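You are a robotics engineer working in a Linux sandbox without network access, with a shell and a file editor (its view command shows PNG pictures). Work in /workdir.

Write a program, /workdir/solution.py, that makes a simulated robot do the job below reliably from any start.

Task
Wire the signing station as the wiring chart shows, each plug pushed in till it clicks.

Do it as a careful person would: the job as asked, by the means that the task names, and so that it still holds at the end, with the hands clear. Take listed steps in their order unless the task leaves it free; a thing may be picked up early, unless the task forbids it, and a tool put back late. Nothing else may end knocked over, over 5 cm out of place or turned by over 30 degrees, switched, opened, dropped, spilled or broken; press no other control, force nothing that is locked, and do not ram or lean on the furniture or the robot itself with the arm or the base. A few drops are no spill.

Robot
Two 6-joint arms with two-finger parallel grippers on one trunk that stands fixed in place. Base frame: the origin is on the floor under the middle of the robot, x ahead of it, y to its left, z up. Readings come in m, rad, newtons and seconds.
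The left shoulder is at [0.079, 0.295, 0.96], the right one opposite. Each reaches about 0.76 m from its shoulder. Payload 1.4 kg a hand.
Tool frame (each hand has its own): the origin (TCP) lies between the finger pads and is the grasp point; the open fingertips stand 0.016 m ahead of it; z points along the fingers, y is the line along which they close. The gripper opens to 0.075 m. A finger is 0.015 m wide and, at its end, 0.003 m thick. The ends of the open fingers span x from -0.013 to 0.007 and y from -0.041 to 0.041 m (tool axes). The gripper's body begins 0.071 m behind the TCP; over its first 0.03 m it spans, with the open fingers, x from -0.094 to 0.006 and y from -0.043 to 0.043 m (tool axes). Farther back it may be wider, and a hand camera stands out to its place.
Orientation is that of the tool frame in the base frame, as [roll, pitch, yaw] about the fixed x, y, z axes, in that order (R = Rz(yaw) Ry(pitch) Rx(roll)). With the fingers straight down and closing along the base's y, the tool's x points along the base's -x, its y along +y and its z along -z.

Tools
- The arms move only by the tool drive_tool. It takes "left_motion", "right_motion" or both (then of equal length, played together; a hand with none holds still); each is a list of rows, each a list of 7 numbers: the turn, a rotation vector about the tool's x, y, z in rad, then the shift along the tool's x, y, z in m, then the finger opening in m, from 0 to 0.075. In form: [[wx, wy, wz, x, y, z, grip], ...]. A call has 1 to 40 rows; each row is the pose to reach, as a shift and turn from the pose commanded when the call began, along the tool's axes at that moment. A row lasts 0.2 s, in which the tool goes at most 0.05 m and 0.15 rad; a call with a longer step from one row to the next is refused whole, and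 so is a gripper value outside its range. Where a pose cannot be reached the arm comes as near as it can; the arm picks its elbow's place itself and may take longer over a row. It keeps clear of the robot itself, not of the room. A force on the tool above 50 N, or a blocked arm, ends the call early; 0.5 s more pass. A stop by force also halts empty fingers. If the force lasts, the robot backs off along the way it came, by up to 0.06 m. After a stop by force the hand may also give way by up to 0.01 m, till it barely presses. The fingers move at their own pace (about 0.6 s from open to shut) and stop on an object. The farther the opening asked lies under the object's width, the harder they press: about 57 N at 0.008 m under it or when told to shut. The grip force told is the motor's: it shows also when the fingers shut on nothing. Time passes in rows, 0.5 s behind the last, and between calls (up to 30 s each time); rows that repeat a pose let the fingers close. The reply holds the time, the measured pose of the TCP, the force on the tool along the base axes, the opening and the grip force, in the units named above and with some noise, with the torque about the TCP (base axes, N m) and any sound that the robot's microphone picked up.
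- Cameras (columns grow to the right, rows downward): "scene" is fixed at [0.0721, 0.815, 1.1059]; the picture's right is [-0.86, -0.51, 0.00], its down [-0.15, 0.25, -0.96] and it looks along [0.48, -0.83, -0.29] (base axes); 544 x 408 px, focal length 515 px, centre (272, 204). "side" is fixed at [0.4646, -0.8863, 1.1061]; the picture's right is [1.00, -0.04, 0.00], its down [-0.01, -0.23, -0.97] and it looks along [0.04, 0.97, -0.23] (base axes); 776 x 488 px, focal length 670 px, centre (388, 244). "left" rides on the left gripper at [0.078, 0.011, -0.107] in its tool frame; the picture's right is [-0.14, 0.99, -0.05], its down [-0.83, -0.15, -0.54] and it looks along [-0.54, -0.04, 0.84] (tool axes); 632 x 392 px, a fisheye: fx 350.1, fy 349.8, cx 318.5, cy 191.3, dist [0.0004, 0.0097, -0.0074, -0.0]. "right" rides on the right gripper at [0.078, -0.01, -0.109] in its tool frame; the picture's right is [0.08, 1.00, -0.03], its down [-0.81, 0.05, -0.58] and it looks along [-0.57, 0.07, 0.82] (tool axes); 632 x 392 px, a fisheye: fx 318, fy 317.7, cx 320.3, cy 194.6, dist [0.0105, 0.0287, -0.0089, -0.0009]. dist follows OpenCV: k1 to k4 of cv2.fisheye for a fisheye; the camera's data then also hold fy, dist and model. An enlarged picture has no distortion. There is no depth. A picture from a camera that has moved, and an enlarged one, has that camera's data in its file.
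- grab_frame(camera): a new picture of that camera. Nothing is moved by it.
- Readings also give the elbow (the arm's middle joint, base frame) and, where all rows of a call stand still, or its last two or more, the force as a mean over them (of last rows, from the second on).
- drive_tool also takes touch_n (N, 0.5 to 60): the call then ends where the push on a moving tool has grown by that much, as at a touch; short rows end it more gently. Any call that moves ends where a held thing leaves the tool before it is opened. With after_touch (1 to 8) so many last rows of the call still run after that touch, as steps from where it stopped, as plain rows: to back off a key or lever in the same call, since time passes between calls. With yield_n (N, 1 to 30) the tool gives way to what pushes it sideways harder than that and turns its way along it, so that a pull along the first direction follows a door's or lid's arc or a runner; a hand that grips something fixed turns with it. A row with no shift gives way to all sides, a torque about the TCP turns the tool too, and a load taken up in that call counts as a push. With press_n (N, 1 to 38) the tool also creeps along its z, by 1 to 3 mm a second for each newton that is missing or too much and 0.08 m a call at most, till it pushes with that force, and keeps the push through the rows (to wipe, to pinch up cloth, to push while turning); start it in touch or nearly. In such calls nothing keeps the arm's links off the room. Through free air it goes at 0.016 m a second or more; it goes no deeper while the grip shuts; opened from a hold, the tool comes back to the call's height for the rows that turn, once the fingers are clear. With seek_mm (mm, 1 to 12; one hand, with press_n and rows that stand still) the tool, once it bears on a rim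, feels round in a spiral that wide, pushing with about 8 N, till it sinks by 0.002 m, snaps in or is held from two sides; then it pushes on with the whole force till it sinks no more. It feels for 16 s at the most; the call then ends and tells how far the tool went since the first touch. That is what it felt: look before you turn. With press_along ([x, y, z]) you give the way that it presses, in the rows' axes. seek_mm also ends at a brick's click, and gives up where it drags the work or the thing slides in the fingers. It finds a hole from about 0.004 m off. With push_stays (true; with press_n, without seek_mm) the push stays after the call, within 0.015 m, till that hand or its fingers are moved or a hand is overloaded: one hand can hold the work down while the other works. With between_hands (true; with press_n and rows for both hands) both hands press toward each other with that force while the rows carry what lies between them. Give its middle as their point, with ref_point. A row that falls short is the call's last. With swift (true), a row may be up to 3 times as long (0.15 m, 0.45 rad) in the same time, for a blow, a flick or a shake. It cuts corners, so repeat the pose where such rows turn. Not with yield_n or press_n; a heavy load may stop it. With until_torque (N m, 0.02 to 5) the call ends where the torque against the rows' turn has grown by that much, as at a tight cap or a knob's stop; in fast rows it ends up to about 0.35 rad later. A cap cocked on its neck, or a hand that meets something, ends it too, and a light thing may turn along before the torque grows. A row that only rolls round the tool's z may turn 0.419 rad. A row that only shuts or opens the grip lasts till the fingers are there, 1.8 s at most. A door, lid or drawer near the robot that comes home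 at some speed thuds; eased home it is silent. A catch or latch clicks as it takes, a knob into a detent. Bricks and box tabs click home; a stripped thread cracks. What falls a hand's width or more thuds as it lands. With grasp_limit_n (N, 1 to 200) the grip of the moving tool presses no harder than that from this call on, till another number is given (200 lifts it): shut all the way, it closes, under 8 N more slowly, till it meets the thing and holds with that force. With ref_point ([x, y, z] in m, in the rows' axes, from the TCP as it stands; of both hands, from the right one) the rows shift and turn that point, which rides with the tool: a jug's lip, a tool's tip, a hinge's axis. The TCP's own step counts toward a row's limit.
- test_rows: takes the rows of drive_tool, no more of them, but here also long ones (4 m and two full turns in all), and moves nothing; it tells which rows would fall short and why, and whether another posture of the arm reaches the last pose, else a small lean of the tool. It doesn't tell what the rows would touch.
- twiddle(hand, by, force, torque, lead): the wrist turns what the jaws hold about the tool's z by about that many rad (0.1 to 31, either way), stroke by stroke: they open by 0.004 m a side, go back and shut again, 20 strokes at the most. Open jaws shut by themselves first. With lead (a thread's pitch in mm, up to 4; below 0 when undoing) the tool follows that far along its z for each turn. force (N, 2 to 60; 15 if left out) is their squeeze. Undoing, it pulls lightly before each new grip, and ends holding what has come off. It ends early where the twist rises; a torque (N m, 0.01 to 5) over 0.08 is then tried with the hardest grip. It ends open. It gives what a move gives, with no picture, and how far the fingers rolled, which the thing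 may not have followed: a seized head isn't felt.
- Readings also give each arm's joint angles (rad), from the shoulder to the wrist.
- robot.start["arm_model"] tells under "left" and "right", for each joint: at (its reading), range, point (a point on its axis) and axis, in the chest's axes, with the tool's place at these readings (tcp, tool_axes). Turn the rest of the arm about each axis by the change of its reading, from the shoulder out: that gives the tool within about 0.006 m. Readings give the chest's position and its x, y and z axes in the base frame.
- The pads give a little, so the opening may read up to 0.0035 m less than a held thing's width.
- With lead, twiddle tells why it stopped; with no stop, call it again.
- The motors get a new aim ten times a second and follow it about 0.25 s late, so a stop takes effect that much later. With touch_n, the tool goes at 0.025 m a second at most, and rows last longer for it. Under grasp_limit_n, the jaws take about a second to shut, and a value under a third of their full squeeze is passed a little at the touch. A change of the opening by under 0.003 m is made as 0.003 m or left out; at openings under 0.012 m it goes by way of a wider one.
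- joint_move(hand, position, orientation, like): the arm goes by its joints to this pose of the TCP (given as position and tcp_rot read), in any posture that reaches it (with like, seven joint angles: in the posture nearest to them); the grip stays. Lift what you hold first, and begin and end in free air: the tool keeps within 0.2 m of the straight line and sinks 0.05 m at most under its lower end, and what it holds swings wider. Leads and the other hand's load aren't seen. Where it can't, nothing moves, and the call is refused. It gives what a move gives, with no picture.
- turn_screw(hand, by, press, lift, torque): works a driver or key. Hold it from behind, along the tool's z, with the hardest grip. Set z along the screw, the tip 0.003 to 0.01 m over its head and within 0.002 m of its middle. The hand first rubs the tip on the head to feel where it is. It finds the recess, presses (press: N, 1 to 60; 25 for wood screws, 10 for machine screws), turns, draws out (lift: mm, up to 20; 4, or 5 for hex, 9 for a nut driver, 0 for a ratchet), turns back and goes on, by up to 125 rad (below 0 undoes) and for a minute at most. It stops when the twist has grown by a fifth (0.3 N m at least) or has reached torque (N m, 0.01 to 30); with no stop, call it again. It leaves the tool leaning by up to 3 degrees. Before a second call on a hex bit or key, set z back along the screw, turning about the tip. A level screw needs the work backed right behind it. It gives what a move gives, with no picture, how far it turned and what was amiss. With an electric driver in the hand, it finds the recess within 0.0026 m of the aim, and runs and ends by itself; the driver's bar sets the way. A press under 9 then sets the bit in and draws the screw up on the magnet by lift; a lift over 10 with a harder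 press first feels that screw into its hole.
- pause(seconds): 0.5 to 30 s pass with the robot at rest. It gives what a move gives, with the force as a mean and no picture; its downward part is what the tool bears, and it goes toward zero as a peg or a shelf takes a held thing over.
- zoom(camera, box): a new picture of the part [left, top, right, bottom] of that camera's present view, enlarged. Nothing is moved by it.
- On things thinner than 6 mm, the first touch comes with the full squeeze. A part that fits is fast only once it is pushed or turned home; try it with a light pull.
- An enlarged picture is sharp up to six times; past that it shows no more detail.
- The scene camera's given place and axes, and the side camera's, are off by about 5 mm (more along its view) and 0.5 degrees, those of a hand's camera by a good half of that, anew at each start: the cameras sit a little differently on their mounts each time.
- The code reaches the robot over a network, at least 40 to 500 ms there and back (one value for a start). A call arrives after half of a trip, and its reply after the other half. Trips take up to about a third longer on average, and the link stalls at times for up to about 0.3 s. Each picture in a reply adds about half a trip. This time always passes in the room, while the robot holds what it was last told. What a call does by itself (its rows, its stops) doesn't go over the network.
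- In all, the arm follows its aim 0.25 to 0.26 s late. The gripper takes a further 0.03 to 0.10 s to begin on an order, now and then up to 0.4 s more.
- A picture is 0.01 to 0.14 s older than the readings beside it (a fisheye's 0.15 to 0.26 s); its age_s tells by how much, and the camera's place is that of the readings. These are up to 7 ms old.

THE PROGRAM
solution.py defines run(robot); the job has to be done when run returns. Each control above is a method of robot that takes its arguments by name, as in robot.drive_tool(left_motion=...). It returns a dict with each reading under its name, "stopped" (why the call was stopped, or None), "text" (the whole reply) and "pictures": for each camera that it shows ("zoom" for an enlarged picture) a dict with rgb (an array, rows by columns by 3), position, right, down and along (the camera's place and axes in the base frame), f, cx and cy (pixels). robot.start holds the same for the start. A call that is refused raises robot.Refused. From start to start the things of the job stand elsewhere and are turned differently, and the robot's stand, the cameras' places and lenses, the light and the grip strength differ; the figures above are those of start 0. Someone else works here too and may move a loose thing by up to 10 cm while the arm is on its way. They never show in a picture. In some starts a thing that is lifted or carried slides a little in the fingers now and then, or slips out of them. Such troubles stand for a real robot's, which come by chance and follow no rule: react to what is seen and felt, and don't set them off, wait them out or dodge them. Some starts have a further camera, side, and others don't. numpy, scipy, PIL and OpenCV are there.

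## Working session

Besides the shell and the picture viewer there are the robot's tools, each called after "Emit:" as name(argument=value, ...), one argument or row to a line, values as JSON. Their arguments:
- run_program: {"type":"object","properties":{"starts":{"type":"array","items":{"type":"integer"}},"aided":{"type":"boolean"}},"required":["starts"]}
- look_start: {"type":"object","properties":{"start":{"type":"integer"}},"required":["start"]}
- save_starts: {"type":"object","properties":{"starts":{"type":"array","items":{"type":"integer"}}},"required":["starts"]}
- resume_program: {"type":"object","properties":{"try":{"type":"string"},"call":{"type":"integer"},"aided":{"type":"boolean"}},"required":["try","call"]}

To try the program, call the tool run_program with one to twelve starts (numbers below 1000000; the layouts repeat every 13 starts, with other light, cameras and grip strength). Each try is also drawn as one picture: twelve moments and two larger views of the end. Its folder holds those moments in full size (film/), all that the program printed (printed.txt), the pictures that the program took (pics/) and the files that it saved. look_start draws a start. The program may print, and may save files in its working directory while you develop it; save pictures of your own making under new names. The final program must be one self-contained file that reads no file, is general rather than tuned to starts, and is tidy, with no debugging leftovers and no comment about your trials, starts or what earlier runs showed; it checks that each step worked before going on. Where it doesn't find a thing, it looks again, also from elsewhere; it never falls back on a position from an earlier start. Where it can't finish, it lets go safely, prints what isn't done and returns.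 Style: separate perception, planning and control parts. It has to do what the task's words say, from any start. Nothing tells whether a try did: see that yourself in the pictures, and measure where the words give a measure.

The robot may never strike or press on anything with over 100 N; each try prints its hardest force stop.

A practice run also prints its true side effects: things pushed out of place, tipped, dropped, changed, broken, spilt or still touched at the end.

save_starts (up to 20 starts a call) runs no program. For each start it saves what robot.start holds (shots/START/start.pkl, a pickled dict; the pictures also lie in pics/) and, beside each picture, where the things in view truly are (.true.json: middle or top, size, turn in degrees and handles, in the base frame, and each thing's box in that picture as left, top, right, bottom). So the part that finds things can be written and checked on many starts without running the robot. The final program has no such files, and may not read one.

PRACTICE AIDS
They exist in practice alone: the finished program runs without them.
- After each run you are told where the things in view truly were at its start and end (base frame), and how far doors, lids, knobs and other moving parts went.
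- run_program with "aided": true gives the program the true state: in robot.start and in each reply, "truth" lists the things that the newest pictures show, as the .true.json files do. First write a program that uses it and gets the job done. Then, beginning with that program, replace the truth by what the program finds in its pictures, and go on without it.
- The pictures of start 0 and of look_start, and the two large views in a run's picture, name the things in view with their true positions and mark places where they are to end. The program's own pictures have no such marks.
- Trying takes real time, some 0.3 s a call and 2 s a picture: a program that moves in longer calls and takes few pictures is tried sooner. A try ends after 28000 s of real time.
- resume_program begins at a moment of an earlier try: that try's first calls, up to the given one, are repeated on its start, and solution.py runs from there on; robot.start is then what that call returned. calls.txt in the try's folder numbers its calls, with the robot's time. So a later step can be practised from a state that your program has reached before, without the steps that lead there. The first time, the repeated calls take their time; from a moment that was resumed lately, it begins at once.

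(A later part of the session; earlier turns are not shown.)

```bash
cd /workdir && cat dev/src/g_job.py
```

```text
class Job:
    """The steps of the job. Each of them raises Setback if it does not work out."""

    # Poses of the left hand in the base frame (position, yaw, lean); the right hand mirrors them.
    PARKED = (0.27, 0.32, 1.02), 0, 0.15
    OVER_TABLE = [((0.26, 0.24, 0.9), 0, 0), ((0.29, 0.16, 0.87), 0, 0), ((0.24, 0.1, 0.87), 0, 0),
                  ((0.29, 0.2, 0.87), -0.8, 0)]
    FACING_STATION = [((0.31, 0.22, 0.95), -0.3, 0.44), ((0.31, 0.08, 0.97), 0, 0.44),
                      ((0.34, 0.15, 0.9), 0, 0.55), ((0.34, -0.02, 0.92), 0, 0.55)]
    STAND_OFF = 0.002

    def __init__(self, robot):
        self.calibration = Calibration({side: Kinematics(robot.start, side) for side in ("left", "right")})
        self.hands = [Hand(robot, side, self.calibration) for side in self.calibration.arms]
        self.hand = None  # the hand at work; the other one is parked
        self.held = None  # the plug in its fingers, in the tool frame
        self.wiring = []  # the colour for each socket
        self.plugged = {}  # the plug that sits in each socket, home or not
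        self.home = set()  # the sockets whose plugs have clicked

    @property
    def scale(self):
        return self.calibration.scale

    def sockets_of(self, colour, without=()):
        return [k for k, wanted in enumerate(self.wiring) if wanted == colour and k not in without]

    # ---- getting about

    def go_to(self, position, yaw, lean):
        sign = self.hand.sign
        self.hand.move(inverse(self.calibration.station)
                       @ hand_pose(np.multiply(position, (1, sign, 1)), sign * yaw, lean))

    def use(self, hand):
        """Parks the hand at work, unless it is the one wanted."""
        if self.hand not in (None, hand):
            self.go_to(*self.PARKED)
        self.hand = hand

    def nearest_hands(self, *points):
        spots = apply(self.calibration.station, points)
        return sorted(self.hands, key=lambda hand: np.linalg.norm(spots - hand.arm.points[0], axis=1).max())

    def look(self, width, toward=(0, 0, 0.03)):
        picture = self.hand.picture(width, toward)
        self.calibration.locate(picture, self.held.parts() if self.held else (), self.plugged)
        dbg("look", self.hand.side, picture.matched, "%d/%d/%d m%.1f" % picture.stats[:4], list(picture.sockets), self.calibration.state[:5])  #DBG
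        return picture

    # ---- finding things

    def calibrate(self):
        """Finds how the camera sits on the hand, then where the hand is against the station."""
        hand, calibration = self.hand, self.calibration
        for pose in self.OVER_TABLE:
            self.go_to(*pose)
            mount = find_mount(hand.picture(0.8))
            dbg("MOUNT", mount is not None)  #DBG
            if mount is not None:
                hand.mount = mount
                break
        before = calibration.state, calibration.spread
        for pose in self.FACING_STATION:
            self.go_to(*pose)
            picture = self.look(2.2)
            rec(self, picture, "s")  #DBG
            if picture.matched:
                hand.move(hand_pose((-0.09, 0.06 * hand.sign, 0.11), 0, 0.6))
                picture = self.look(1.8)
                rec(self, picture, "c")  #DBG
                if len(picture.sockets) >= 3:
                    return
                dbg("SETBACK calibration")  #DBG
                calibration.state, calibration.spread = before
        raise Setback("the station is not found")

    def read_chart(self):
        for x, y, lean in ((-0.07, 0, 1.08), (-0.05, 0.06, 1.15), (-0.09, -0.06, 1.0), (-0.02, 0, 1.0)):
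            self.use(self.nearest_hands(y * Y)[0] if y else self.hand)
            self.hand.move(hand_pose((x, y, 0.31), 0, lean))
            picture = self.look(1.6)
            rec(self, picture, "chart")  #DBG
            wiring = read_wiring(picture)
            if wiring:
                return wiring
            dbg("SETBACK chart")  #DBG
        raise Setback("the chart cannot be read")

    def survey(self, colour, effort):
        """Looks over the table, from more places if need be, till the lead's loose plugs are seen."""
        sockets, plugged, best = self.sockets_of(colour, self.plugged), list(self.plugged.values()), None
        middle = np.mean([socket_middle(k, self.scale)[1] for k in sockets])
        views = [(-0.13, 0, 0), (-0.15, 0.09, -0.4), (-0.15, -0.09, 0.4), (-0.2, 0.15, 0), (-0.2, -0.15, 0)]
        for x, y, yaw in np.roll(views, -(effort // 2), 0):
            place = np.array([x, np.clip(middle + y, -0.33, 0.33), 0.17])
            self.use(self.nearest_hands(place)[0])
            self.hand.grip = FULLY_OPEN
            self.hand.move(hand_pose(place, yaw, 0.1))
            picture = self.look(2.2, (0.015, 0, 0.03))
            loose = [plug for tint in KINDS for plug in
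                     find_plugs(picture, tint, self.scale, plugged)[:len(self.sockets_of(tint, self.plugged))]]
            own = [plug for plug in loose if plug.colour == colour]
            rec(self, picture, "survey", loose)  #DBG
            dbg("SURVEY", colour, [(plug.middle[:2], round(heading(plug.pose), 2)) for plug in own], len(loose))  #DBG
            if own and not (best and len(best[0]) >= len(own)):
                best = own, Scene(self.scale, plugged, loose, find_cords(picture, self.scale, plugged + loose))
            if len(own) == len(sockets):
                break
        if not best:
            raise Setback(f"no loose {colour} plug is seen")
        return best

    def see_held(self):
        """Checks that the plug is still in the fingers and finds it. Returns the tool's true pose."""
        if self.hand.gap < 0.003:
            raise Setback("the plug has slipped out")
        picture = self.look(1.2, (-0.008, 0, 0.03))
        guess = self.held.at(picture.tool @ self.held.clamped().pose)
        plug = track_plug(picture, guess, (0.0004, 0.001, 0.0005, 0.008, 0.06, 0.008))
        rec(self, picture, "held", [plug or guess])  #DBG
        if plug is None:
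            raise Setback("the plug is not seen in the fingers")
        self.held = plug.at(inverse(picture.tool) @ plug.pose)
        dbg_held(self, picture, plug)  #DBG
        return picture.tool

    def see_socket(self, socket):
        """Notes the plug that sits in the socket as seen from here, and tells whether one does."""
        shape = Plug(self.wiring[socket], self.scale)
        picture = self.look(1.2, apply(inverse(self.hand.pose), shape.seated(socket).middle))
        for depth in (shape.nose[0], 0.005):
            plug = track_plug(picture, shape.before(socket, depth), (0.003, 0.001, 0.0003, 0.02, 0.03, 0.02))
            rec(self, picture, "seated", [plug or shape.seated(socket)])  #DBG
            dbg("SEATED", socket, round(picture.fitting, 2), plug and ((plug.middle - shape.seated(socket).middle) * 1e3, ypr(plug.pose)))  #DBG
            if plug and plug.tip[0] > 0 and np.linalg.norm((plug.tip - shape.seated(socket).tip)[1:]) < 0.005:
                self.plugged[socket] = plug
                return True
        return False

    def inspect(self, socket):
        """Goes and looks whether the socket's plug is in it, and no longer counts it as home if not."""
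        self.plugged.pop(socket, None)
        for aside in (0, 0.035, -0.035):
            place = socket_middle(socket, self.scale) + (-0.05, aside, 0.065)
            self.use(self.nearest_hands(place)[0])
            self.hand.grip = FULLY_OPEN
            self.hand.move(hand_pose(place, -10 * aside, 0.45))
            if self.see_socket(socket) and self.plugged[socket].gap < 0.003:
                return
        self.home.discard(socket)

    # ---- handling a plug

    def take(self, grasp):
        """Brings the fingers down on both sides of the plug and closes them."""
        hand, plug, miss = self.hand, grasp.plug, None
        hover = 2 * plug.half[2] + 0.001

        def look(attempt, height=hover):
            nonlocal plug, miss
            picture = self.look(1.2)
            found = track_plug(picture, plug, (0.003, 0.003, 0.0007, 0.05, 0.05, 0.05))
            rec(self, picture, "take", [found or plug])  #DBG
            if found is None:
                raise Setback("the plug is no longer where it lay")
            plug, goal = found, shifted(grasp.tool(found), height * Z)
            miss = (apply(picture.tool, FINGERTIP) - apply(goal, FINGERTIP)) @ plug.level().pose[:3, :3]
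            dbg("TAKE", round(height * 1e3), round(picture.fitting, 2), "miss", miss * 1e3, "at", plug.middle * 1e3, ypr(plug.pose), hand.force)  #DBG
            allowed = np.array([0.002, max(0.6 * grasp.play, 0.0008), 0.004]) * (1 + 0.15 * attempt)
            return picture.tool, goal, (np.abs(miss) < allowed).all()

        hand.grip = grasp.opening
        hand.move(*(shifted(grasp.tool(plug), height * Z) for height in (0.09, 0.05, 0.04)))
        look(0, 0.04)
        hand.close_in(shifted(grasp.tool(plug), hover * Z), -Z, look, 7)
        lower, depth = hand.presser(), hover
        for _ in range(2):
            depth += min(miss[2], 0.004)
            lower(0, step_of(-depth * Z))
            tool = look(0, 0)[0]
            if miss[2] < 0.0012:
                break
        if miss[2] > 0.003:
            raise Setback("a finger has come down on something")
        hand.set_grip(0)
        self.held = plug.at(inverse(tool) @ plug.pose).clamped()
        if hand.gap > grasp.width:
            hand.set_grip(0)
        dbg("GAP", round((hand.gap - grasp.width) * 1e3, 1))  #DBG
        if not -0.004 < hand.gap - grasp.width < 0.001:
            raise Setback("the fingers have not closed on the plug alone")

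    def tool_for(self, plug):
        """The tool pose that brings the held plug to the pose of `plug`."""
        return plug.pose @ inverse(self.held.pose)

    def carry(self, goal, height):
        """Goes to a tool pose at this height, or over the plugs in the sockets if any are on the way."""
        poses = [self.hand.pose, goal]
        low, high = sorted(pose[1, 3] for pose in poses)
        if any(low - 0.035 < plug.middle[1] < high + 0.035 for plug in self.plugged.values()):
            height = 0.075
        self.hand.move(*(shifted(pose, max(height - pose[2, 3], 0) * Z) for pose in poses), goal, speed=0.08)

    def let_go(self):
        """Opens the fingers a little and raises the hand."""
        hand = self.hand
        if hand.grip == 0:
            hand.set_grip(hand.gap + 0.014)
        self.held, pose = None, hand.pose
        if pose[2, 3] < 0.09:
            hand.move(shifted(pose, (-0.003, 0, 0.02)), shifted(pose, (-0.015, 0, 0.105 - pose[2, 3])), speed=0.07)
        hand.set_grip(FULLY_OPEN)

    def lay_down(self, tool):
        self.carry(shifted(tool, 0.015 * Z), 0.035)
        self.hand.move(shifted(tool, 0.001 * Z), speed=0.04)
        self.let_go()

    def draw_away(self, grasp, place):
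        """Takes the plug by its cord and lays it down at a better place."""
        hand, tool = self.hand, grasp.tool(grasp.plug)
        hand.grip = grasp.opening
        hand.move(*(shifted(tool, height * Z) for height in (0.09, 0.04, 0.015)), speed=0.1)
        miss = apply(self.look(1.6).tool, FINGERTIP) - apply(tool, FINGERTIP)
        hand.presser()(0, step_of(-miss - 0.002 * Z))
        rec(self, self.look(1.6), "cord", [grasp.plug])  #DBG
        hand.set_grip(0)
        dbg("GAP", round(hand.gap * 1e3, 1))  #DBG
        self.lay_down(shifted(place @ grasp.hold, 0.003 * Z))

    def line_up(self, socket, offset):
        """Brings the held plug's tip right before the socket, and tells whether that worked."""
        def wanted():
            return Plug(self.held.colour, self.scale).before(socket, -self.STAND_OFF)

        def look(attempt):
            tool = self.see_held()
            miss = apply(tool, self.held.tip) - wanted().tip - offset
            allowed = np.array([0.0015, 0.0005, 0.0006]) * (1 + 0.12 * attempt)
            hit = (np.abs(miss) < allowed).all() or miss[0] > self.STAND_OFF + 0.002
            return tool, shifted(self.tool_for(wanted()), offset), hit

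        return self.hand.close_in(shifted(self.tool_for(wanted()), offset), X - 0.4 * Z, look, 10)

    def enter(self):
        """Pushes the lined-up plug lightly, and tells whether its nose has gone into the socket."""
        press, reach = self.hand.presser(self.held.tip), self.STAND_OFF + 0.004
        for force, depth in ((1, 0), (2, 0.002), (4, 0.004)):
            press(force, step_of(depth * X))
            dbg("PUSH", force, self.hand.sounds)  #DBG
        press(8, *wiggle(step_of(reach * X), 0.7, 0))
        press(0.5, step_of(reach * X))
        if apply(self.see_held(), self.held.tip)[0] > 0.002:
            return True
        dbg("MISSED")  #DBG
        press(0, step_of(0 * X))
        press(-1.5, step_of(-0.005 * X))
        return False

    def push_home(self, socket):
        """Works the plug into the socket that it sits in till it clicks, and lets go of it."""
        hand = self.hand
        self.plugged[socket] = plug = self.held.at(hand.pose @ self.held.pose)
        press, home = hand.presser(self.held.tip), step_of(np.clip(plug.gap, 0, 0.012) * X)
        for round_ in range(10):
            if round_:
                press(0.8 * Hand.FULL_FORCE, *wiggle(home, (1.3, 1, 0.7)[round_ % 3], round_))
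                dbg("PUSH", f"w{round_}", hand.sounds, apply(hand.pose, self.held.tip)[0] * 1e3, hand.force)  #DBG
            press(Hand.FULL_FORCE, home if round_ else home / 2, home)
            dbg("PUSH", f"s{round_}", hand.sounds, apply(hand.pose, self.held.tip)[0] * 1e3, hand.force)  #DBG
            if "snap" in hand.sounds:
                self.home.add(socket)
                break
        press(0.3, home)
        self.see_held()  #DBG
        self.let_go()
        if not self.see_socket(socket):
            self.inspect(socket)
        if socket not in self.home:
            raise Setback("the plug has not clicked home")

    def plug_in(self, grasp, socket, scene):
        self.take(grasp)
        self.hand.move(shifted(self.hand.pose, 0.025 * Z), speed=0.06)
        self.see_held()
        self.carry(self.tool_for(self.held.before(socket, -0.025)), 0.045)
        self.see_held()
        self.hand.sounds = ""
        for aside, up in ((0, -0.5), (0, 0.7), (0, -1.7), (1, 0), (-1, 0)):
            if not scene.is_clear(self.tool_for(self.held.seated(socket)), self.hand.gap, -0.004):
                raise Setback("the plug sits badly in the fingers")
            if self.line_up(socket, np.array([0, aside, up]) / 1000) and self.enter():
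                return self.push_home(socket)
        raise Setback("the plug does not go in")

    # ---- the job

    def hand_for(self, poses, effort):
        """Takes up a hand that reaches all the poses, if there is one; every other time the farther."""
        hands = self.nearest_hands(*(pose[:3, 3] for pose in poses))
        hand = next((hand for hand in hands[::(-1) ** effort] if hand.can_reach(poses)), None)
        if hand:
            self.use(hand)
        return hand

    def push_again(self, socket, effort):
        """Takes a fresh hold of a plug that sits in its socket but is not home."""
        self.inspect(socket)
        plug = self.plugged.get(socket)
        scene = Scene(self.scale, [other for other in self.plugged.values() if other is not plug], [], {})
        for grasp in scene.plugging_grasps(plug) if plug else ():
            if self.hand_for([grasp.tool(plug)], effort):
                dbg("WIRE", "again", socket, self.hand.side, grasp.plug.middle, "play", round(grasp.play * 1e3, 1), "cost", round(grasp.cost, 1))  #DBG
                self.take(grasp)
                self.hand.sounds = ""
                return self.push_home(socket)
        raise Setback("the plug cannot be taken again")

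    def wire_one(self, colour, effort):
        """Plugs in one end of a lead, or first lays it where it can be taken from behind."""
        plugs, scene = self.survey(colour, effort)
        pairs = pair_up(plugs, self.sockets_of(colour, self.plugged), self.scale)
        options = [(grasp, socket) for plug, socket in pairs for grasp in scene.plugging_grasps(plug)]
        for grasp, socket in sorted(options, key=lambda option: option[0].cost) if effort % 4 < 3 else ():
            if self.hand_for([grasp.tool(grasp.plug), grasp.tool(grasp.plug.seated(socket))], effort):
                dbg("WIRE", colour, socket, self.hand.side, grasp.plug.middle, "play", round(grasp.play * 1e3, 1), "cost", round(grasp.cost, 1))  #DBG
                return self.plug_in(grasp, socket, scene)
        options = [(grasp, place) for plug, socket in pairs for grasp, place in
                   itertools.product(scene.cord_grasps(plug), scene.free_places(plug, socket))]
        for grasp, place in sorted(options, key=lambda option: option[0].cost):
            if (scene.is_clear(place @ grasp.hold, 0.02, 0.003)
                    and self.hand_for([grasp.tool(grasp.plug), place @ grasp.hold], 0)):
                dbg("SHIFT", colour, 0, self.hand.side, grasp.plug.middle, "play", round(grasp.play * 1e3, 1), "cost", round(grasp.cost, 1), grasp.plug.middle[:2], place[:2, 3])  #DBG
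                return self.draw_away(grasp, place)
        raise Setback(f"no {colour} plug can be reached")

    def recover(self):
        """After a setback: lays down the plug that the hand holds, unless it sits in a socket."""
        hand = self.hand
        with contextlib.suppress(Setback):
            if self.held and hand.gap > 0.003:
                plug = self.held.at(hand.pose @ self.held.pose)
                lowest = min(filled(plug.parts())[:, 2].min(), apply(hand.pose, FINGERTIP)[2] - 0.002)
                if plug.tip[0] < 0.002 and lowest > 0.008:
                    self.lay_down(shifted(hand.pose, (min(-0.05 - plug.tip[0], 0), 0, -lowest)))
        with contextlib.suppress(Setback):
            self.let_go()

    def wire_lead(self, colour):
        """Works on a lead till both its plugs are home or too many tries in a row have failed."""
        effort = 0
        while (left := self.sockets_of(colour, self.home)) and effort < 8:
            try:
                started = [socket for socket in left if socket in self.plugged]
                if started:
                    self.push_again(started[0], effort)
                else:
                    self.wire_one(colour, effort)
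            except Setback as setback:
                dbg("SETBACK", setback)  #DBG
                self.recover()
            effort = effort + 1 if self.sockets_of(colour, self.home) == left else 0

    def run(self):
        for hand in self.hands[::-1]:
            self.use(hand)
        for hand in self.hands:
            self.use(hand)
            self.calibrate()
        self.wiring = self.read_chart()
        for _ in range(2):
            for colour in sorted(dict.fromkeys(self.wiring[::-1]), key=lambda c: np.ptp(self.sockets_of(c))):
                self.wire_lead(colour)
            for socket in range(len(SOCKETS)):
                self.inspect(socket)
            if len(self.home) == len(SOCKETS):
                break
        self.use(None)
        print("home", sorted(self.home))


@_wrap  #DBG
def run(robot):
    Job(robot).run()
```

```bash
cd /workdir && cat dev/src/a_geom.py dev/src/b_shapes.py
```

```text
"""Wires the signing station as its chart shows, pushing every plug in till it clicks.

The arms' own readings are degrees off, so the hand cameras calibrate them against the row of
devices, and all planning is done in the station frame: its origin lies on the table under the
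middle of the hub's front, x points into the sockets, y to the left and z up.
"""
import contextlib
import itertools
from dataclasses import dataclass

import cv2
import numpy as np
from scipy import ndimage
from scipy.spatial import ConvexHull
from scipy.spatial.transform import Rotation

# ======================================================================================
# Geometry
# ======================================================================================

X, Y, Z = np.eye(3)


def rotation(vector):
    return cv2.Rodrigues(np.asarray(vector, float))[0]


def frame(axes=np.eye(3), origin=(0, 0, 0)):
    pose = np.eye(4)
    pose[:3, :3], pose[:3, 3] = axes, origin
    return pose


def inverse(pose):
    return frame(pose[:3, :3].T, -pose[:3, :3].T @ pose[:3, 3])


def apply(pose, points):
    return np.asarray(points, float) @ pose[:3, :3].T + pose[:3, 3]


def shifted(pose, shift):
    return frame(pose[:3, :3], pose[:3, 3] + shift)


def nudged(pose, step):
    """The pose shifted by step[:3] and turned about its own origin by step[3:]."""
    return frame(rotation(step[3:6]) @ pose[:3, :3], pose[:3, 3] + step[:3])


def step_of(shift):
    return np.r_[shift, 0, 0, 0]


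def difference(pose, other):
    """The step that nudges `other` onto `pose`."""
    turn = Rotation.from_matrix(pose[:3, :3] @ other[:3, :3].T).as_rotvec()
    return np.r_[pose[:3, 3] - other[:3, 3], turn]


def squared_up(axes):
    return Rotation.from_matrix(np.asarray(axes, float)).as_matrix()


def unit(vectors):
    return vectors / np.maximum(np.linalg.norm(vectors, axis=-1, keepdims=True), 1e-12)


def ramp(values, low, high):
    return np.clip((values - low) / (high - low), 0, 1)


def heading(pose):
    return np.arctan2(pose[1, 0], pose[0, 0])


def grid(*ticks):
    return np.stack(np.meshgrid(*map(np.atleast_1d, ticks), indexing="ij"), -1).astype(float)


def cloud(*ticks):
    return grid(*ticks).reshape(-1, len(ticks))


def filled(parts):
    """Points spread through convex parts that are given by their corners."""
    return np.concatenate([((2 * part[:, None] + part) / 3).reshape(-1, 3) for part in parts]
                          + [np.empty((0, 3))])


def behind_box(points, eye, low, high):
    """Tells for each point whether the box lies between it and the eye."""
    ray = eye - points
    ray = np.where(np.abs(ray) < 1e-9, 1e-9, ray)
    a, b = (low - points) / ray, (high - points) / ray
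    enter, leave = np.minimum(a, b).max(-1), np.maximum(a, b).min(-1)
    return (leave > np.maximum(enter, 0)) & (enter < 1)


def box_outline(low, high, radius, eye, spacing):
    """Samples of a rounded box's outline as the eye sees it: rows of (point, along, outward)."""
    rays = cloud(*zip(low + radius, high - radius)) - eye
    view = np.linalg.svd(rays.mean(0, keepdims=True))[2]
    rim = rays[ConvexHull(rays @ view[1:].T / (rays @ view[:1].T)).vertices]
    following = np.roll(rim, -1, 0)
    outward = unit(np.cross(rim, following))
    outward *= -np.sign(outward @ rays.mean(0))[:, None]
    samples = []
    for start, end, out, previous in zip(rim, following, outward, np.roll(outward, 1, 0)):
        bend = unit(out + previous)
        samples.append((eye + start + radius * bend, np.cross(bend, unit(start)), bend))
        count = 1 + int(np.linalg.norm(np.cross(end, unit(start))) / spacing)
        samples += [(eye + start + share * (end - start) + radius * out, unit(end - start), out)
                    for share in (np.arange(count) + 0.5) / count]
    return np.array(samples)


class Kinematics:
    """One arm as its motors report it."""

    JOINTS = [0, 1, 3, 4, 5, 6]

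    def __init__(self, start, side):
        model = start["arm_model"][side]
        chest = np.array(start["chest position"])
        self.rest = np.array(model["at"])[self.JOINTS]
        self.axes = unit(np.array(model["axis"])[self.JOINTS])
        self.points = np.array(model["point"])[self.JOINTS] + chest
        self.limits = np.array(model["range"])[self.JOINTS].T
        self.tool = frame(squared_up(np.transpose(model["tool_axes"])), model["tcp"] + chest)

    def forward(self, joints):
        """The tool's pose in the base frame, and its Jacobian."""
        pose, axes, points = np.eye(4), [], []
        for axis, point, angle in zip(self.axes, self.points, joints - self.rest):
            axes.append(pose[:3, :3] @ axis)
            points.append(apply(pose, point))
            turn = rotation(axis * angle)
            pose = pose @ frame(turn, point - turn @ point)
        pose = pose @ self.tool
        return pose, np.c_[np.cross(axes, pose[:3, 3] - points), axes].T

    def solve(self, pose, joints, forward=None):
        """The joint angles near `joints` that bring the tool to the pose, or nearest to it."""
        for _ in range(60):
            reached, jacobian = (forward or self.forward)(joints)
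            miss = difference(pose, reached)
            if np.abs(miss).max() < 1e-6:
                break
            step = np.linalg.solve(jacobian.T @ jacobian + 1e-5 * np.eye(6), jacobian.T @ miss)
            joints = np.clip(joints + step / max(1, np.abs(step).max() / 0.3), *self.limits)
        return joints


# ======================================================================================
# Shapes of the equipment (m; sizes are multiplied by the measured scale)
# ======================================================================================

# Left to right: tablet, screen, hub, router, reader. Middle (y), width, depth.
DEVICES = np.array([(0.3147, 0.1142, 0.09), (0.18, 0.0953, 0.07), (0.0, 0.2005, 0.1),
                    (-0.185, 0.1048, 0.09), (-0.3073, 0.0807, 0.1)])
DEVICE_HEIGHT, DEVICE_RADIUS = 0.0577, 0.004

# Left to right: the device, the place along it (y) and the kind of each socket.
SOCKETS = [(0, 0, "usb"), (1, 0, "video"), (2, 0.072, "video"), (2, 0.024, "usb"),
           (2, -0.024, "usb"), (2, -0.072, "network"), (3, 0, "network"), (4, 0, "usb")]
SOCKET_HEIGHT, LABEL_HEIGHT = 0.0376, 0.018
RIMS = {"usb": (0.01343, 0.00613), "video": (0.01531, 0.00611), "network": (0.01315, 0.00952)}

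# The chart leans back behind the hub.
CHART = frame(rotation(0.35 * Y), (0.22, 0, 0.17))

# Length, width and height of a plug's body and of its metal nose.
KINDS = {"white": "usb", "red": "usb", "yellow": "video", "blue": "network"}
BODIES = {"usb": (0.0305, 0.017, 0.01), "video": (0.0305, 0.02, 0.011),
          "network": (0.0305, 0.015, 0.0128)}
NOSES = {"usb": (0.01, 0.012, 0.0045), "video": (0.01, 0.014, 0.0045),
         "network": (0.014, 0.0117, 0.008)}
PLUG_RADIUS, BOOT_LENGTH, BOOT_RADIUS, CORD_RADIUS = 0.0016, 0.011, 0.0039, 0.0023

# A finger in slices along the tool's z: z, least x, greatest x, thickness.
FINGER = np.array([(0.016, -0.005, 0.004, 0.003), (0.0, -0.018, 0.006, 0.0055),
                   (-0.02, -0.033, 0.007, 0.013), (-0.045, -0.06, 0.009, 0.025),
                   (-0.06, -0.094, 0.012, 0.03)])
PALM = [cloud((-0.094, 0.012), (-0.055, 0.055), (-0.05, -0.09)),
        cloud((-0.08, -0.015), (-0.035, 0.035), (-0.09, -0.16))]
CAMERA_BODY = cloud((0.06, 0.105), (-0.03, 0.03), (-0.095, -0.14))
FINGERTIP, FULLY_OPEN = 0.016 * Z, 0.075


def device_boxes(scale):
    return [(y * Y - width / 2 * scale * Y, y * Y + np.array([depth, width / 2, DEVICE_HEIGHT]) * scale)
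            for y, width, depth in DEVICES]


def socket_middle(index, scale):
    device, along, _ = SOCKETS[index]
    return np.array([0, DEVICES[device, 0] + along * scale, SOCKET_HEIGHT * scale])


def rim_outline(index, scale):
    """Samples along the light rim of a socket: rows of (point, along, outward)."""
    width, height = np.array(RIMS[SOCKETS[index][2]]) * scale
    middle, samples = socket_middle(index, scale), []
    for side in (-1, 1):
        samples += [(middle + (0, share * width, side * height / 2), Y, side * Z)
                    for share in np.linspace(-0.36, 0.36, 5)]
        samples += [(middle + (0, side * width / 2, share * height), Z, side * Y)
                    for share in np.linspace(-0.22, 0.22, 3)]
    return np.array(samples)


def station_outline(eye, scale):
    """The parts of the devices' outlines that stand out against the table."""
    boxes, pieces, foot = device_boxes(scale), [], 0.3 * DEVICE_RADIUS
    for low, high in boxes:
        samples = box_outline(low - 0.01 * Z, high, DEVICE_RADIUS, eye, 0.003)
        pieces.append(samples[(samples[:, 0, 2] > DEVICE_RADIUS) & (samples[:, 0, 0] < 0.05)])
        feet = [(p, Y, -X) for p in cloud(0, np.arange(low[1] + 0.005, high[1] - 0.004, 0.004), foot)]
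        for y, out in ((low[1], -Y), (high[1], Y)):
            feet += [(p, X, out) for p in cloud(np.arange(0.005, 0.05, 0.004), y, foot)]
        pieces.append(np.array(feet))
    samples = np.concatenate(pieces)
    beside = samples[:, 0] + 0.002 * samples[:, 2]
    ground = eye + (beside - eye) * (eye[2] / np.maximum(eye[2] - beside[:, 2:], 1e-3))
    shown = ground[:, 0] < 0.12
    for low, high in boxes:
        shown &= ~behind_box(ground, eye, low + 3e-4, high - 3e-4)
        shown &= ~behind_box(samples[:, 0], eye, low + 0.0015, high - 0.0015)
    return samples[shown]


def finger_parts(gap):
    """Corner points of convex pieces that make up both fingers, in the tool frame."""
    return [np.array([(x, side * (gap / 2 + y), z) for z, back, front, thick in FINGER[k:k + 2]
                      for x in (back, front) for y in (0.0006, 0.0006 + thick)])
            for side in (1, -1) for k in range(len(FINGER) - 1)]


def finger_section(z):
    """The least x, greatest x and thickness of a finger at these places along the tool's z."""
    return (np.interp(-z, -FINGER[:, 0], FINGER[:, k]) for k in (1, 2, 3))


def in_fingers(points, gap, margin):
    """Tells for each point in the tool frame whether it lies in a finger or close to one."""
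    x, y, z = np.moveaxis(points, -1, 0)
    back, front, thick = finger_section(z)
    return ((z < FINGER[0, 0] + margin) & (back - 3 * margin < x) & (x < front + margin)
            & (np.abs(np.abs(y) - (gap + thick) / 2) < thick / 2 + margin))


@dataclass(eq=False)
class Plug:
    """A plug whose frame lies in the middle of its body, with x toward the nose and z up."""

    colour: str
    scale: float
    pose: np.ndarray = None

    @property
    def half(self):
        return np.array(BODIES[KINDS[self.colour]]) * self.scale / 2

    @property
    def nose(self):
        return np.array(NOSES[KINDS[self.colour]]) * self.scale

    @property
    def middle(self):
        return self.pose[:3, 3]

    @property
    def tip(self):
        return apply(self.pose, (self.half[0] + self.nose[0]) * X)

    @property
    def gap(self):
        """How far the plug has still to go, if it sits in a socket."""
        return self.nose[0] - self.tip[0]

    def at(self, pose):
        return Plug(self.colour, self.scale, pose)

    def level(self):
        return self.at(frame(rotation(heading(self.pose) * Z), self.middle))

    def clamped(self):
        """This plug, given in the tool frame, with its sides flat against the fingers."""
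        ahead, across = self.pose[:3, 0], np.sign(self.pose[1, 1]) * Y
        ahead = unit(ahead * (X + Z))
        return self.at(frame(np.c_[ahead, across, np.cross(ahead, across)], self.middle * (X + Z)))

    def before(self, socket, depth):
        """This plug in line with a socket, its tip `depth` beyond the device's front."""
        place = socket_middle(socket, self.scale) + (depth - self.half[0] - self.nose[0]) * X
        return self.at(frame(origin=place))

    def seated(self, socket):
        return self.before(socket, self.nose[0])

    def parts(self):
        """Corner points of the body, the nose and the boot."""
        corners = cloud((-1, 1), (-1, 1), (-1, 1))
        boot = np.array([BOOT_LENGTH / 2, BOOT_RADIUS, BOOT_RADIUS]) * self.scale
        return [apply(self.pose, part) for part in (
            corners * self.half, (corners + X) * self.nose / 2 + self.half * X,
            (corners - X) * boot - self.half * X)]

    def outline(self, eye):
        """The samples of the body's outline that the boot and the cord do not cross."""
        eye = apply(inverse(self.pose), eye)
        samples = box_outline(-self.half, self.half, PLUG_RADIUS * self.scale, eye, 0.0008)
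        cord = np.array([self.half[0] + 0.03, 0.0052, 0.0052])
        beyond = samples[:, 0] + 0.06 * unit(samples[:, 0] - eye)
        samples = samples[~behind_box(beyond, eye, -cord, cord * (Y + Z) - self.half * X)]
        samples = samples @ self.pose[:3, :3].T
        samples[:, 0] += self.middle
        return samples
```

```bash
cd /workdir && cat dev/src/e_plan.py dev/src/f_control.py
```

```text
# ======================================================================================
# Planning
# ======================================================================================


def hand_pose(position, yaw, lean):
    """A tool pose whose fingers point down and, by `lean`, toward the heading `yaw`."""
    return frame(rotation(yaw * Z) @ rotation(-lean * Y) @ np.diag([-1.0, 1, -1]), position)


def wiggle(step, size, pattern):
    """Steps that rock a plug about all its axes, as one works a tight plug in, and end at `step`."""
    share = np.linspace(0, 1, 25)[:, None]
    phases = 2 * np.pi * share * (1.5, 1.1, 2.4) + pattern * np.array([2.4, 1.1, 3.1])
    turns = size * np.radians([3.5, 2.5, 4.5]) * np.sin(phases) * np.minimum(2 * np.sin(np.pi * share), 1)
    return step + np.c_[0 * turns, turns]


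@dataclass
class Grasp:
    """A tool pose in a plug's frame, the opening to come with and the width to close on."""

    plug: Plug
    hold: np.ndarray
    opening: float
    width: float
    play: float
    cost: float

    def tool(self, plug):
        return plug.level().pose @ self.hold


@dataclass
class Scene:
    """What stands in the way: devices, plugs in sockets, and the loose plugs and cords on the table."""

    scale: float
    plugged: list
    loose: list
    cords: dict

    def is_clear(self, tool, opening, margin):
        """Tells whether the hand keeps off the devices, the plugs in them and the table."""
        boxes = device_boxes(self.scale)
        boxes += [(low + 0.055 * X, high + 0.075 * Z) for low, high in boxes]
        boxes += [(filled(plug.parts()).min(0) * (X + Y), filled(plug.parts()).max(0)) for plug in self.plugged]
        points = apply(tool, filled(finger_parts(opening) + PALM + [CAMERA_BODY]))
        return (apply(tool, CAMERA_BODY)[:, 2].min() > 0.015 + margin and not any(
            ((points > low - margin) & (points < high + margin)).all(1).any() for low, high in boxes))

    def around(self, plug):
        """Points of the loose things other than this plug and its cord."""
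        cords = [points for colour, points in self.cords.items() if colour != plug.colour]
        others = [part for other in self.loose if other is not plug for part in other.parts()]
        return np.concatenate(cords + [filled(others)])

    def grasps(self, plug, choices):
        """The choices that leave the hand room, the best first.

        Each is a pose of the fingertips in the plug's frame, the width between them and a cost.
        """
        found, around = [], apply(inverse(plug.level().pose), self.around(plug))
        for (tips, width, cost), most in itertools.product(choices, (0.008, 0.004)):
            hold = tips @ frame(origin=-FINGERTIP)
            x, y, z = apply(inverse(hold), around[around[:, 2] > tips[2, 3]]).T
            back, front, thick = finger_section(z)
            near = (back - 0.003 < x) & (x < front + 0.003)
            left, right = (np.min((side * y - thick - width / 2)[near & (side * y > 0)] / 2, initial=most)
                           for side in (1, -1))
            play, (left, right) = min(left, right), np.maximum([left, right], 0.0015)
            grasp = Grasp(plug, hold @ frame(origin=(left - right) / 2 * Y), width + left + right, width,
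                          play, cost + 1500 * max(0.004 - play, 0) - 100 * most)
            if self.is_clear(grasp.tool(plug), grasp.opening, 0.003):
                found.append(grasp)
        return sorted(found, key=lambda grasp: grasp.cost)

    def plugging_grasps(self, plug):
        """Grasps from behind, with which the plug can be pushed into a socket."""
        choices = []
        for choice in itertools.product(*map(enumerate, ((-0.003, -0.006, 0), (0.45, 0.36), (0.0028, 0.006)))):
            ranks, (along, lean, height) = zip(*choice)
            choices.append((hand_pose((along, 0, height - plug.half[2]), 0, lean), 2 * plug.half[1],
                            np.dot(ranks, (0.3, 1, 2.5))))
        return [grasp for grasp in self.grasps(plug, choices) if grasp.play > 0.0015]

    def cord_grasps(self, plug):
        """Grasps on the cord behind the plug, by which it can be drawn out of a tight spot."""
        cord = apply(inverse(plug.level().pose), self.cords[plug.colour])
        spot, choices = frame(origin=(-0.025, 0, -plug.middle[2])), []
        for rank in range(8):
            x, y, _ = apply(inverse(spot), cord).T
            across = y[(np.abs(x + 0.01) < 0.004) & (np.abs(y) < 0.008)]
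            aside = np.median(across) if len(across) else 0
            spot = spot @ frame(rotation(-np.arctan(aside / 0.01) * Z), (-0.01, aside, 0))
            for turn, lean, back in itertools.product((0, 0.5, -0.5), (0.3, 0.55), (0, np.pi)):
                choices.append((spot @ hand_pose((0, 0, 0), turn + back, lean), 0.008 + 0.02 * abs(turn),
                                0.7 * rank + 2 * abs(turn) + lean + back))
            if not len(across):
                break
        return self.grasps(plug, choices)

    def free_places(self, plug, socket):
        """Poses on the table with room around them, toward the plug's socket: one for each heading."""
        around, places = self.around(plug), []
        toward = np.clip(socket_middle(socket, self.scale)[1] - plug.middle[1], -0.05, 0.05)
        ideal = np.array([-0.085, plug.middle[1] + toward, plug.middle[2]])

        def cost(pose):
            beyond = np.abs(apply(inverse(pose), around)[:, :2] + (0.012, 0)) - (0.04, plug.half[1])
            return np.linalg.norm(pose[:3, 3] - ideal) - 6 * np.min(beyond.max(1), initial=0.025)

        for yaw in np.array([0, 0.5, 1]) * np.sign(heading(plug.pose)):
            shifts = cloud(np.arange(-0.06, 0.021, 0.01), np.arange(-0.07, 0.071, 0.01), 0)
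            places.append(min((frame(rotation(yaw * Z), ideal + shift) for shift in shifts), key=cost))
        return sorted(places, key=lambda pose: cost(pose) + 0.05 * abs(heading(pose)))


def pair_up(plugs, sockets, scale):
    """Gives each loose plug of a lead one of its open sockets, so that the cord does not cross."""
    if len(plugs) == len(sockets) == 2:
        leftward = Y + sum(plug.pose[:3, 1] for plug in plugs)
        return list(zip(sorted(plugs, key=lambda plug: -plug.middle @ leftward), sockets))
    return [(plug, min(sockets, key=lambda k: np.linalg.norm(socket_middle(k, scale) - plug.middle)))
            for plug in plugs]


# ======================================================================================
# Control
# ======================================================================================


class Setback(Exception):
    """A step did not work out."""


class Hand:
    """One arm with its gripper and camera. Poses are true ones, in the station frame."""

    SETTLING_ROWS = 3
    STIFFNESS = np.array([80, 80, 80, 10, 10, 10])
    # The full force is cut down where an aim would lead a joint (rad) or the tool (m) by more.
    FULL_FORCE, MOST_BEND, MOST_LEAD = 20, 0.44, 0.175
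    LAGS = np.outer([-1, 1], [0.004, 0.016, 0.012, 0.011, 0.011, 0.01])
    LEAST_RUN = np.array([0.008, 0.015, 0.015, 0.02, 0.02, 0.02])

    def __init__(self, robot, side, calibration):
        self.robot, self.side, self.calibration = robot, side, calibration
        self.sign = 1 if side == "left" else -1
        self.arm = calibration.arms[side]
        self.lens = robot.start["pictures"][side]
        self.told_mount = inverse(self.arm.tool) @ camera_frame(self.lens)
        self.mount = self.told_mount
        self.command, self.aim = self.arm.tool, self.arm.rest
        self.grip = FULLY_OPEN
        # How far each joint stays behind its aim after turning backward (row 0) or forward (row 1).
        self.lags = self.LAGS.copy()
        self.sounds = ""
        self.read(robot.start)

    def read(self, reply):
        told = frame(Rotation.from_euler("xyz", reply[f"{self.side}_tcp_rot"]).as_matrix(),
                     reply[f"{self.side}_position"])
        joints = np.array(reply[f"{self.side}_joint angles"])[Kinematics.JOINTS]
        reached, jacobian = self.arm.forward(joints)
        weights = np.repeat([10, 1], 3)
        self.joints = joints + np.linalg.lstsq(np.r_[weights[:, None] * jacobian, np.eye(6)],
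                                               np.r_[weights * difference(told, reached), np.zeros(6)])[0]
        self.gap = reply[f"{self.side}_finger_gap"]
        self.force = np.array(reply[f"{self.side}_wrist_force"]) @ self.calibration.station[:3, :3]  #DBG

    def call(self, control, **arguments):
        try:
            reply = getattr(self.robot, control)(**arguments)
        except self.robot.Refused as refusal:
            raise Setback(str(refusal)) from refusal
        self.sounds += str(reply.get("heard") or "")
        return reply

    def forward(self, joints):
        return self.calibration.forward(self.side, joints)

    @property
    def pose(self):
        return self.forward(self.joints)[0]

    def solve(self, pose, seed=None):
        return self.arm.solve(pose, self.joints if seed is None else seed, self.forward)

    def row(self, aim):
        local = difference(inverse(self.command) @ self.arm.forward(aim)[0], np.eye(4))
        return [*local[3:].tolist(), *local[:3].tolist(), float(self.grip)]

    def can_reach(self, poses):
        """Tells whether the joints allow the poses and the arm keeps clear of the robot in them."""
        path = [self.solve(pose, Calibration.TYPICAL_JOINTS) for pose in poses]
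        for joints, pose in zip(path, poses):
            if (np.abs(difference(self.forward(joints)[0], pose)).max() > 1e-3
                    or np.abs(joints - self.arm.limits).min() < 0.12):
                return False
        reply = self.call("test_rows", **{f"{self.side}_motion": list(map(self.row, path))})
        dbg("test", reply["text"][:200])  #DBG
        return "fall short" not in reply["text"]

    def play(self, aims):
        """Sends joint aims as rows, one for each unless the step is too long, and lets the arm settle."""
        path, last = [], self.aim
        for aim in list(aims) + [aims[-1]] * self.SETTLING_ROWS:
            step = difference(self.arm.forward(aim)[0], self.arm.forward(last)[0])
            count = 1 + int(max(np.linalg.norm(step[:3]) / 0.045, np.linalg.norm(step[3:]) / 0.135))
            path += list(np.linspace(last, aim, count + 1)[1:])
            last = aim
        for first in range(0, len(path), 40):
            part = path[first:first + 40]
            reply = self.call("drive_tool", **{f"{self.side}_motion": list(map(self.row, part))})
            self.read(reply)
            cut_short = reply["stopped"] or "out of reach" in reply["text"]
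            self.aim = self.joints if cut_short else part[-1]
            self.command = self.arm.forward(self.aim)[0]
            if cut_short:
                raise Setback(reply["stopped"] or "the arm does not reach")

    def move(self, *goals, speed=0.15):
        """Goes through poses in straight lines, leading each joint by its lag, and learns the lags."""
        start, joints, aims = self.pose, self.joints, []
        lead, travel = np.clip(self.aim - joints, *2 * self.LAGS), np.zeros(6)
        for goal in goals:
            step = difference(goal, start)
            count = 1 + int(max(np.linalg.norm(step[:3]), np.linalg.norm(step[3:]) / 5) / (0.2 * speed))
            for share in np.linspace(0, 1, count + 1)[1:]:
                turn = self.solve(nudged(start, share * step), joints) - joints
                joints, travel = joints + turn, np.where(turn * travel < 0, 0, travel) + turn
                lead = np.where(np.abs(travel) > 0.001, np.choose(travel > 0, self.lags), lead)
                aims.append(joints + lead)
            start = goal
        self.play(aims)
        lags = np.clip(self.aim - self.joints, *2 * self.LAGS)
        self.lags = np.where([travel < -0.02, travel > 0.02], (self.lags + lags) / 2, self.lags)

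    def close_in(self, goal, way, look, tries):
        """Comes to a pose along `way`, again and again, till it is hit well enough.

        Every joint takes the same run-up each time, so that its friction and play repeat and can
        be made up for. `look` gives the true pose, the goal as seen now and whether it is hit.
        """
        run = self.solve(goal) - self.solve(shifted(goal, -0.014 * unit(way)))
        run = np.copysign(np.maximum(np.abs(run), self.LEAST_RUN), run)
        lead = np.choose(run > 0, self.lags)
        slack = np.choose(run < 0, self.lags) - lead
        for attempt in range(tries):
            joints = self.solve(goal)
            start = joints + lead - run
            self.play([start + slack] * 3 + list(np.linspace(start, joints + lead, 5)))
            tool, goal, hit = look(attempt)
            if hit:
                return True
            lead = lead + (joints - self.solve(tool)).clip(-0.03, 0.03) * (0.5 if attempt else 0.8)
        return False

    def presser(self, point=FINGERTIP):
        """A function that pushes ahead with `force` at the tool's `point` while it goes through `steps`.

        A step is a shift from here and a turn about the point. Every joint's aim leads by its
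        share of the force, so the soft wrist stays straight.
        """
        start, joints, lead = self.pose @ frame(origin=point), self.joints, self.aim - self.joints

        def aim(step, force):
            goal = self.solve(nudged(start, step) @ frame(origin=-point), joints)
            pose, jacobian = self.forward(goal)
            bend = jacobian.T @ np.r_[X, np.cross(pose[:3, :3] @ point, X)] / self.STIFFNESS
            most = min(self.MOST_BEND / np.abs(bend).max(), self.MOST_LEAD / np.linalg.norm(jacobian[:3] @ bend))
            return goal + lead + bend * force * min(1, most / self.FULL_FORCE)

        def press(force, *steps):
            aims = [aim(step, force) for step in steps]
            rise = np.linspace(self.aim, aims[0], 3 + int(np.abs(aims[0] - self.aim).max() / 0.08))
            self.play(list(rise[1:-1]) + aims)

        return press

        self.grip = min(opening, FULLY_OPEN)
        self.play([self.aim])

    def picture(self, width, toward=FINGERTIP):
        """An enlarged picture, `width` wide at unit distance, around a point in the tool frame."""
        lens, (height, across) = self.lens, self.lens["rgb"].shape[:2]
        local = apply(inverse(self.mount), toward)
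        corners = local[:2] / max(local[2], 1e-3) + np.outer([-1, 1], [width / 2, 0.05])
        if lens.get("model") == "fisheye":
            corners = unit(corners) * np.arctan(np.linalg.norm(corners, axis=1, keepdims=True))
        corners = np.sort(corners * lens["f"] + (lens["cx"], lens["cy"]), axis=0)
        low = np.clip(corners[0], 0, (across - 40, height - 40))
        high = np.clip(corners[1], low + 40, (across, height))
        reply = self.call("zoom", camera=self.side, box=np.r_[low, high].astype(int).tolist())
        data = reply["pictures"]["zoom"]
        self.joints = self.arm.solve(camera_frame(data) @ inverse(self.told_mount), self.joints)
        return Picture(data, self.side, self.joints, self.gap, self.mount)
```

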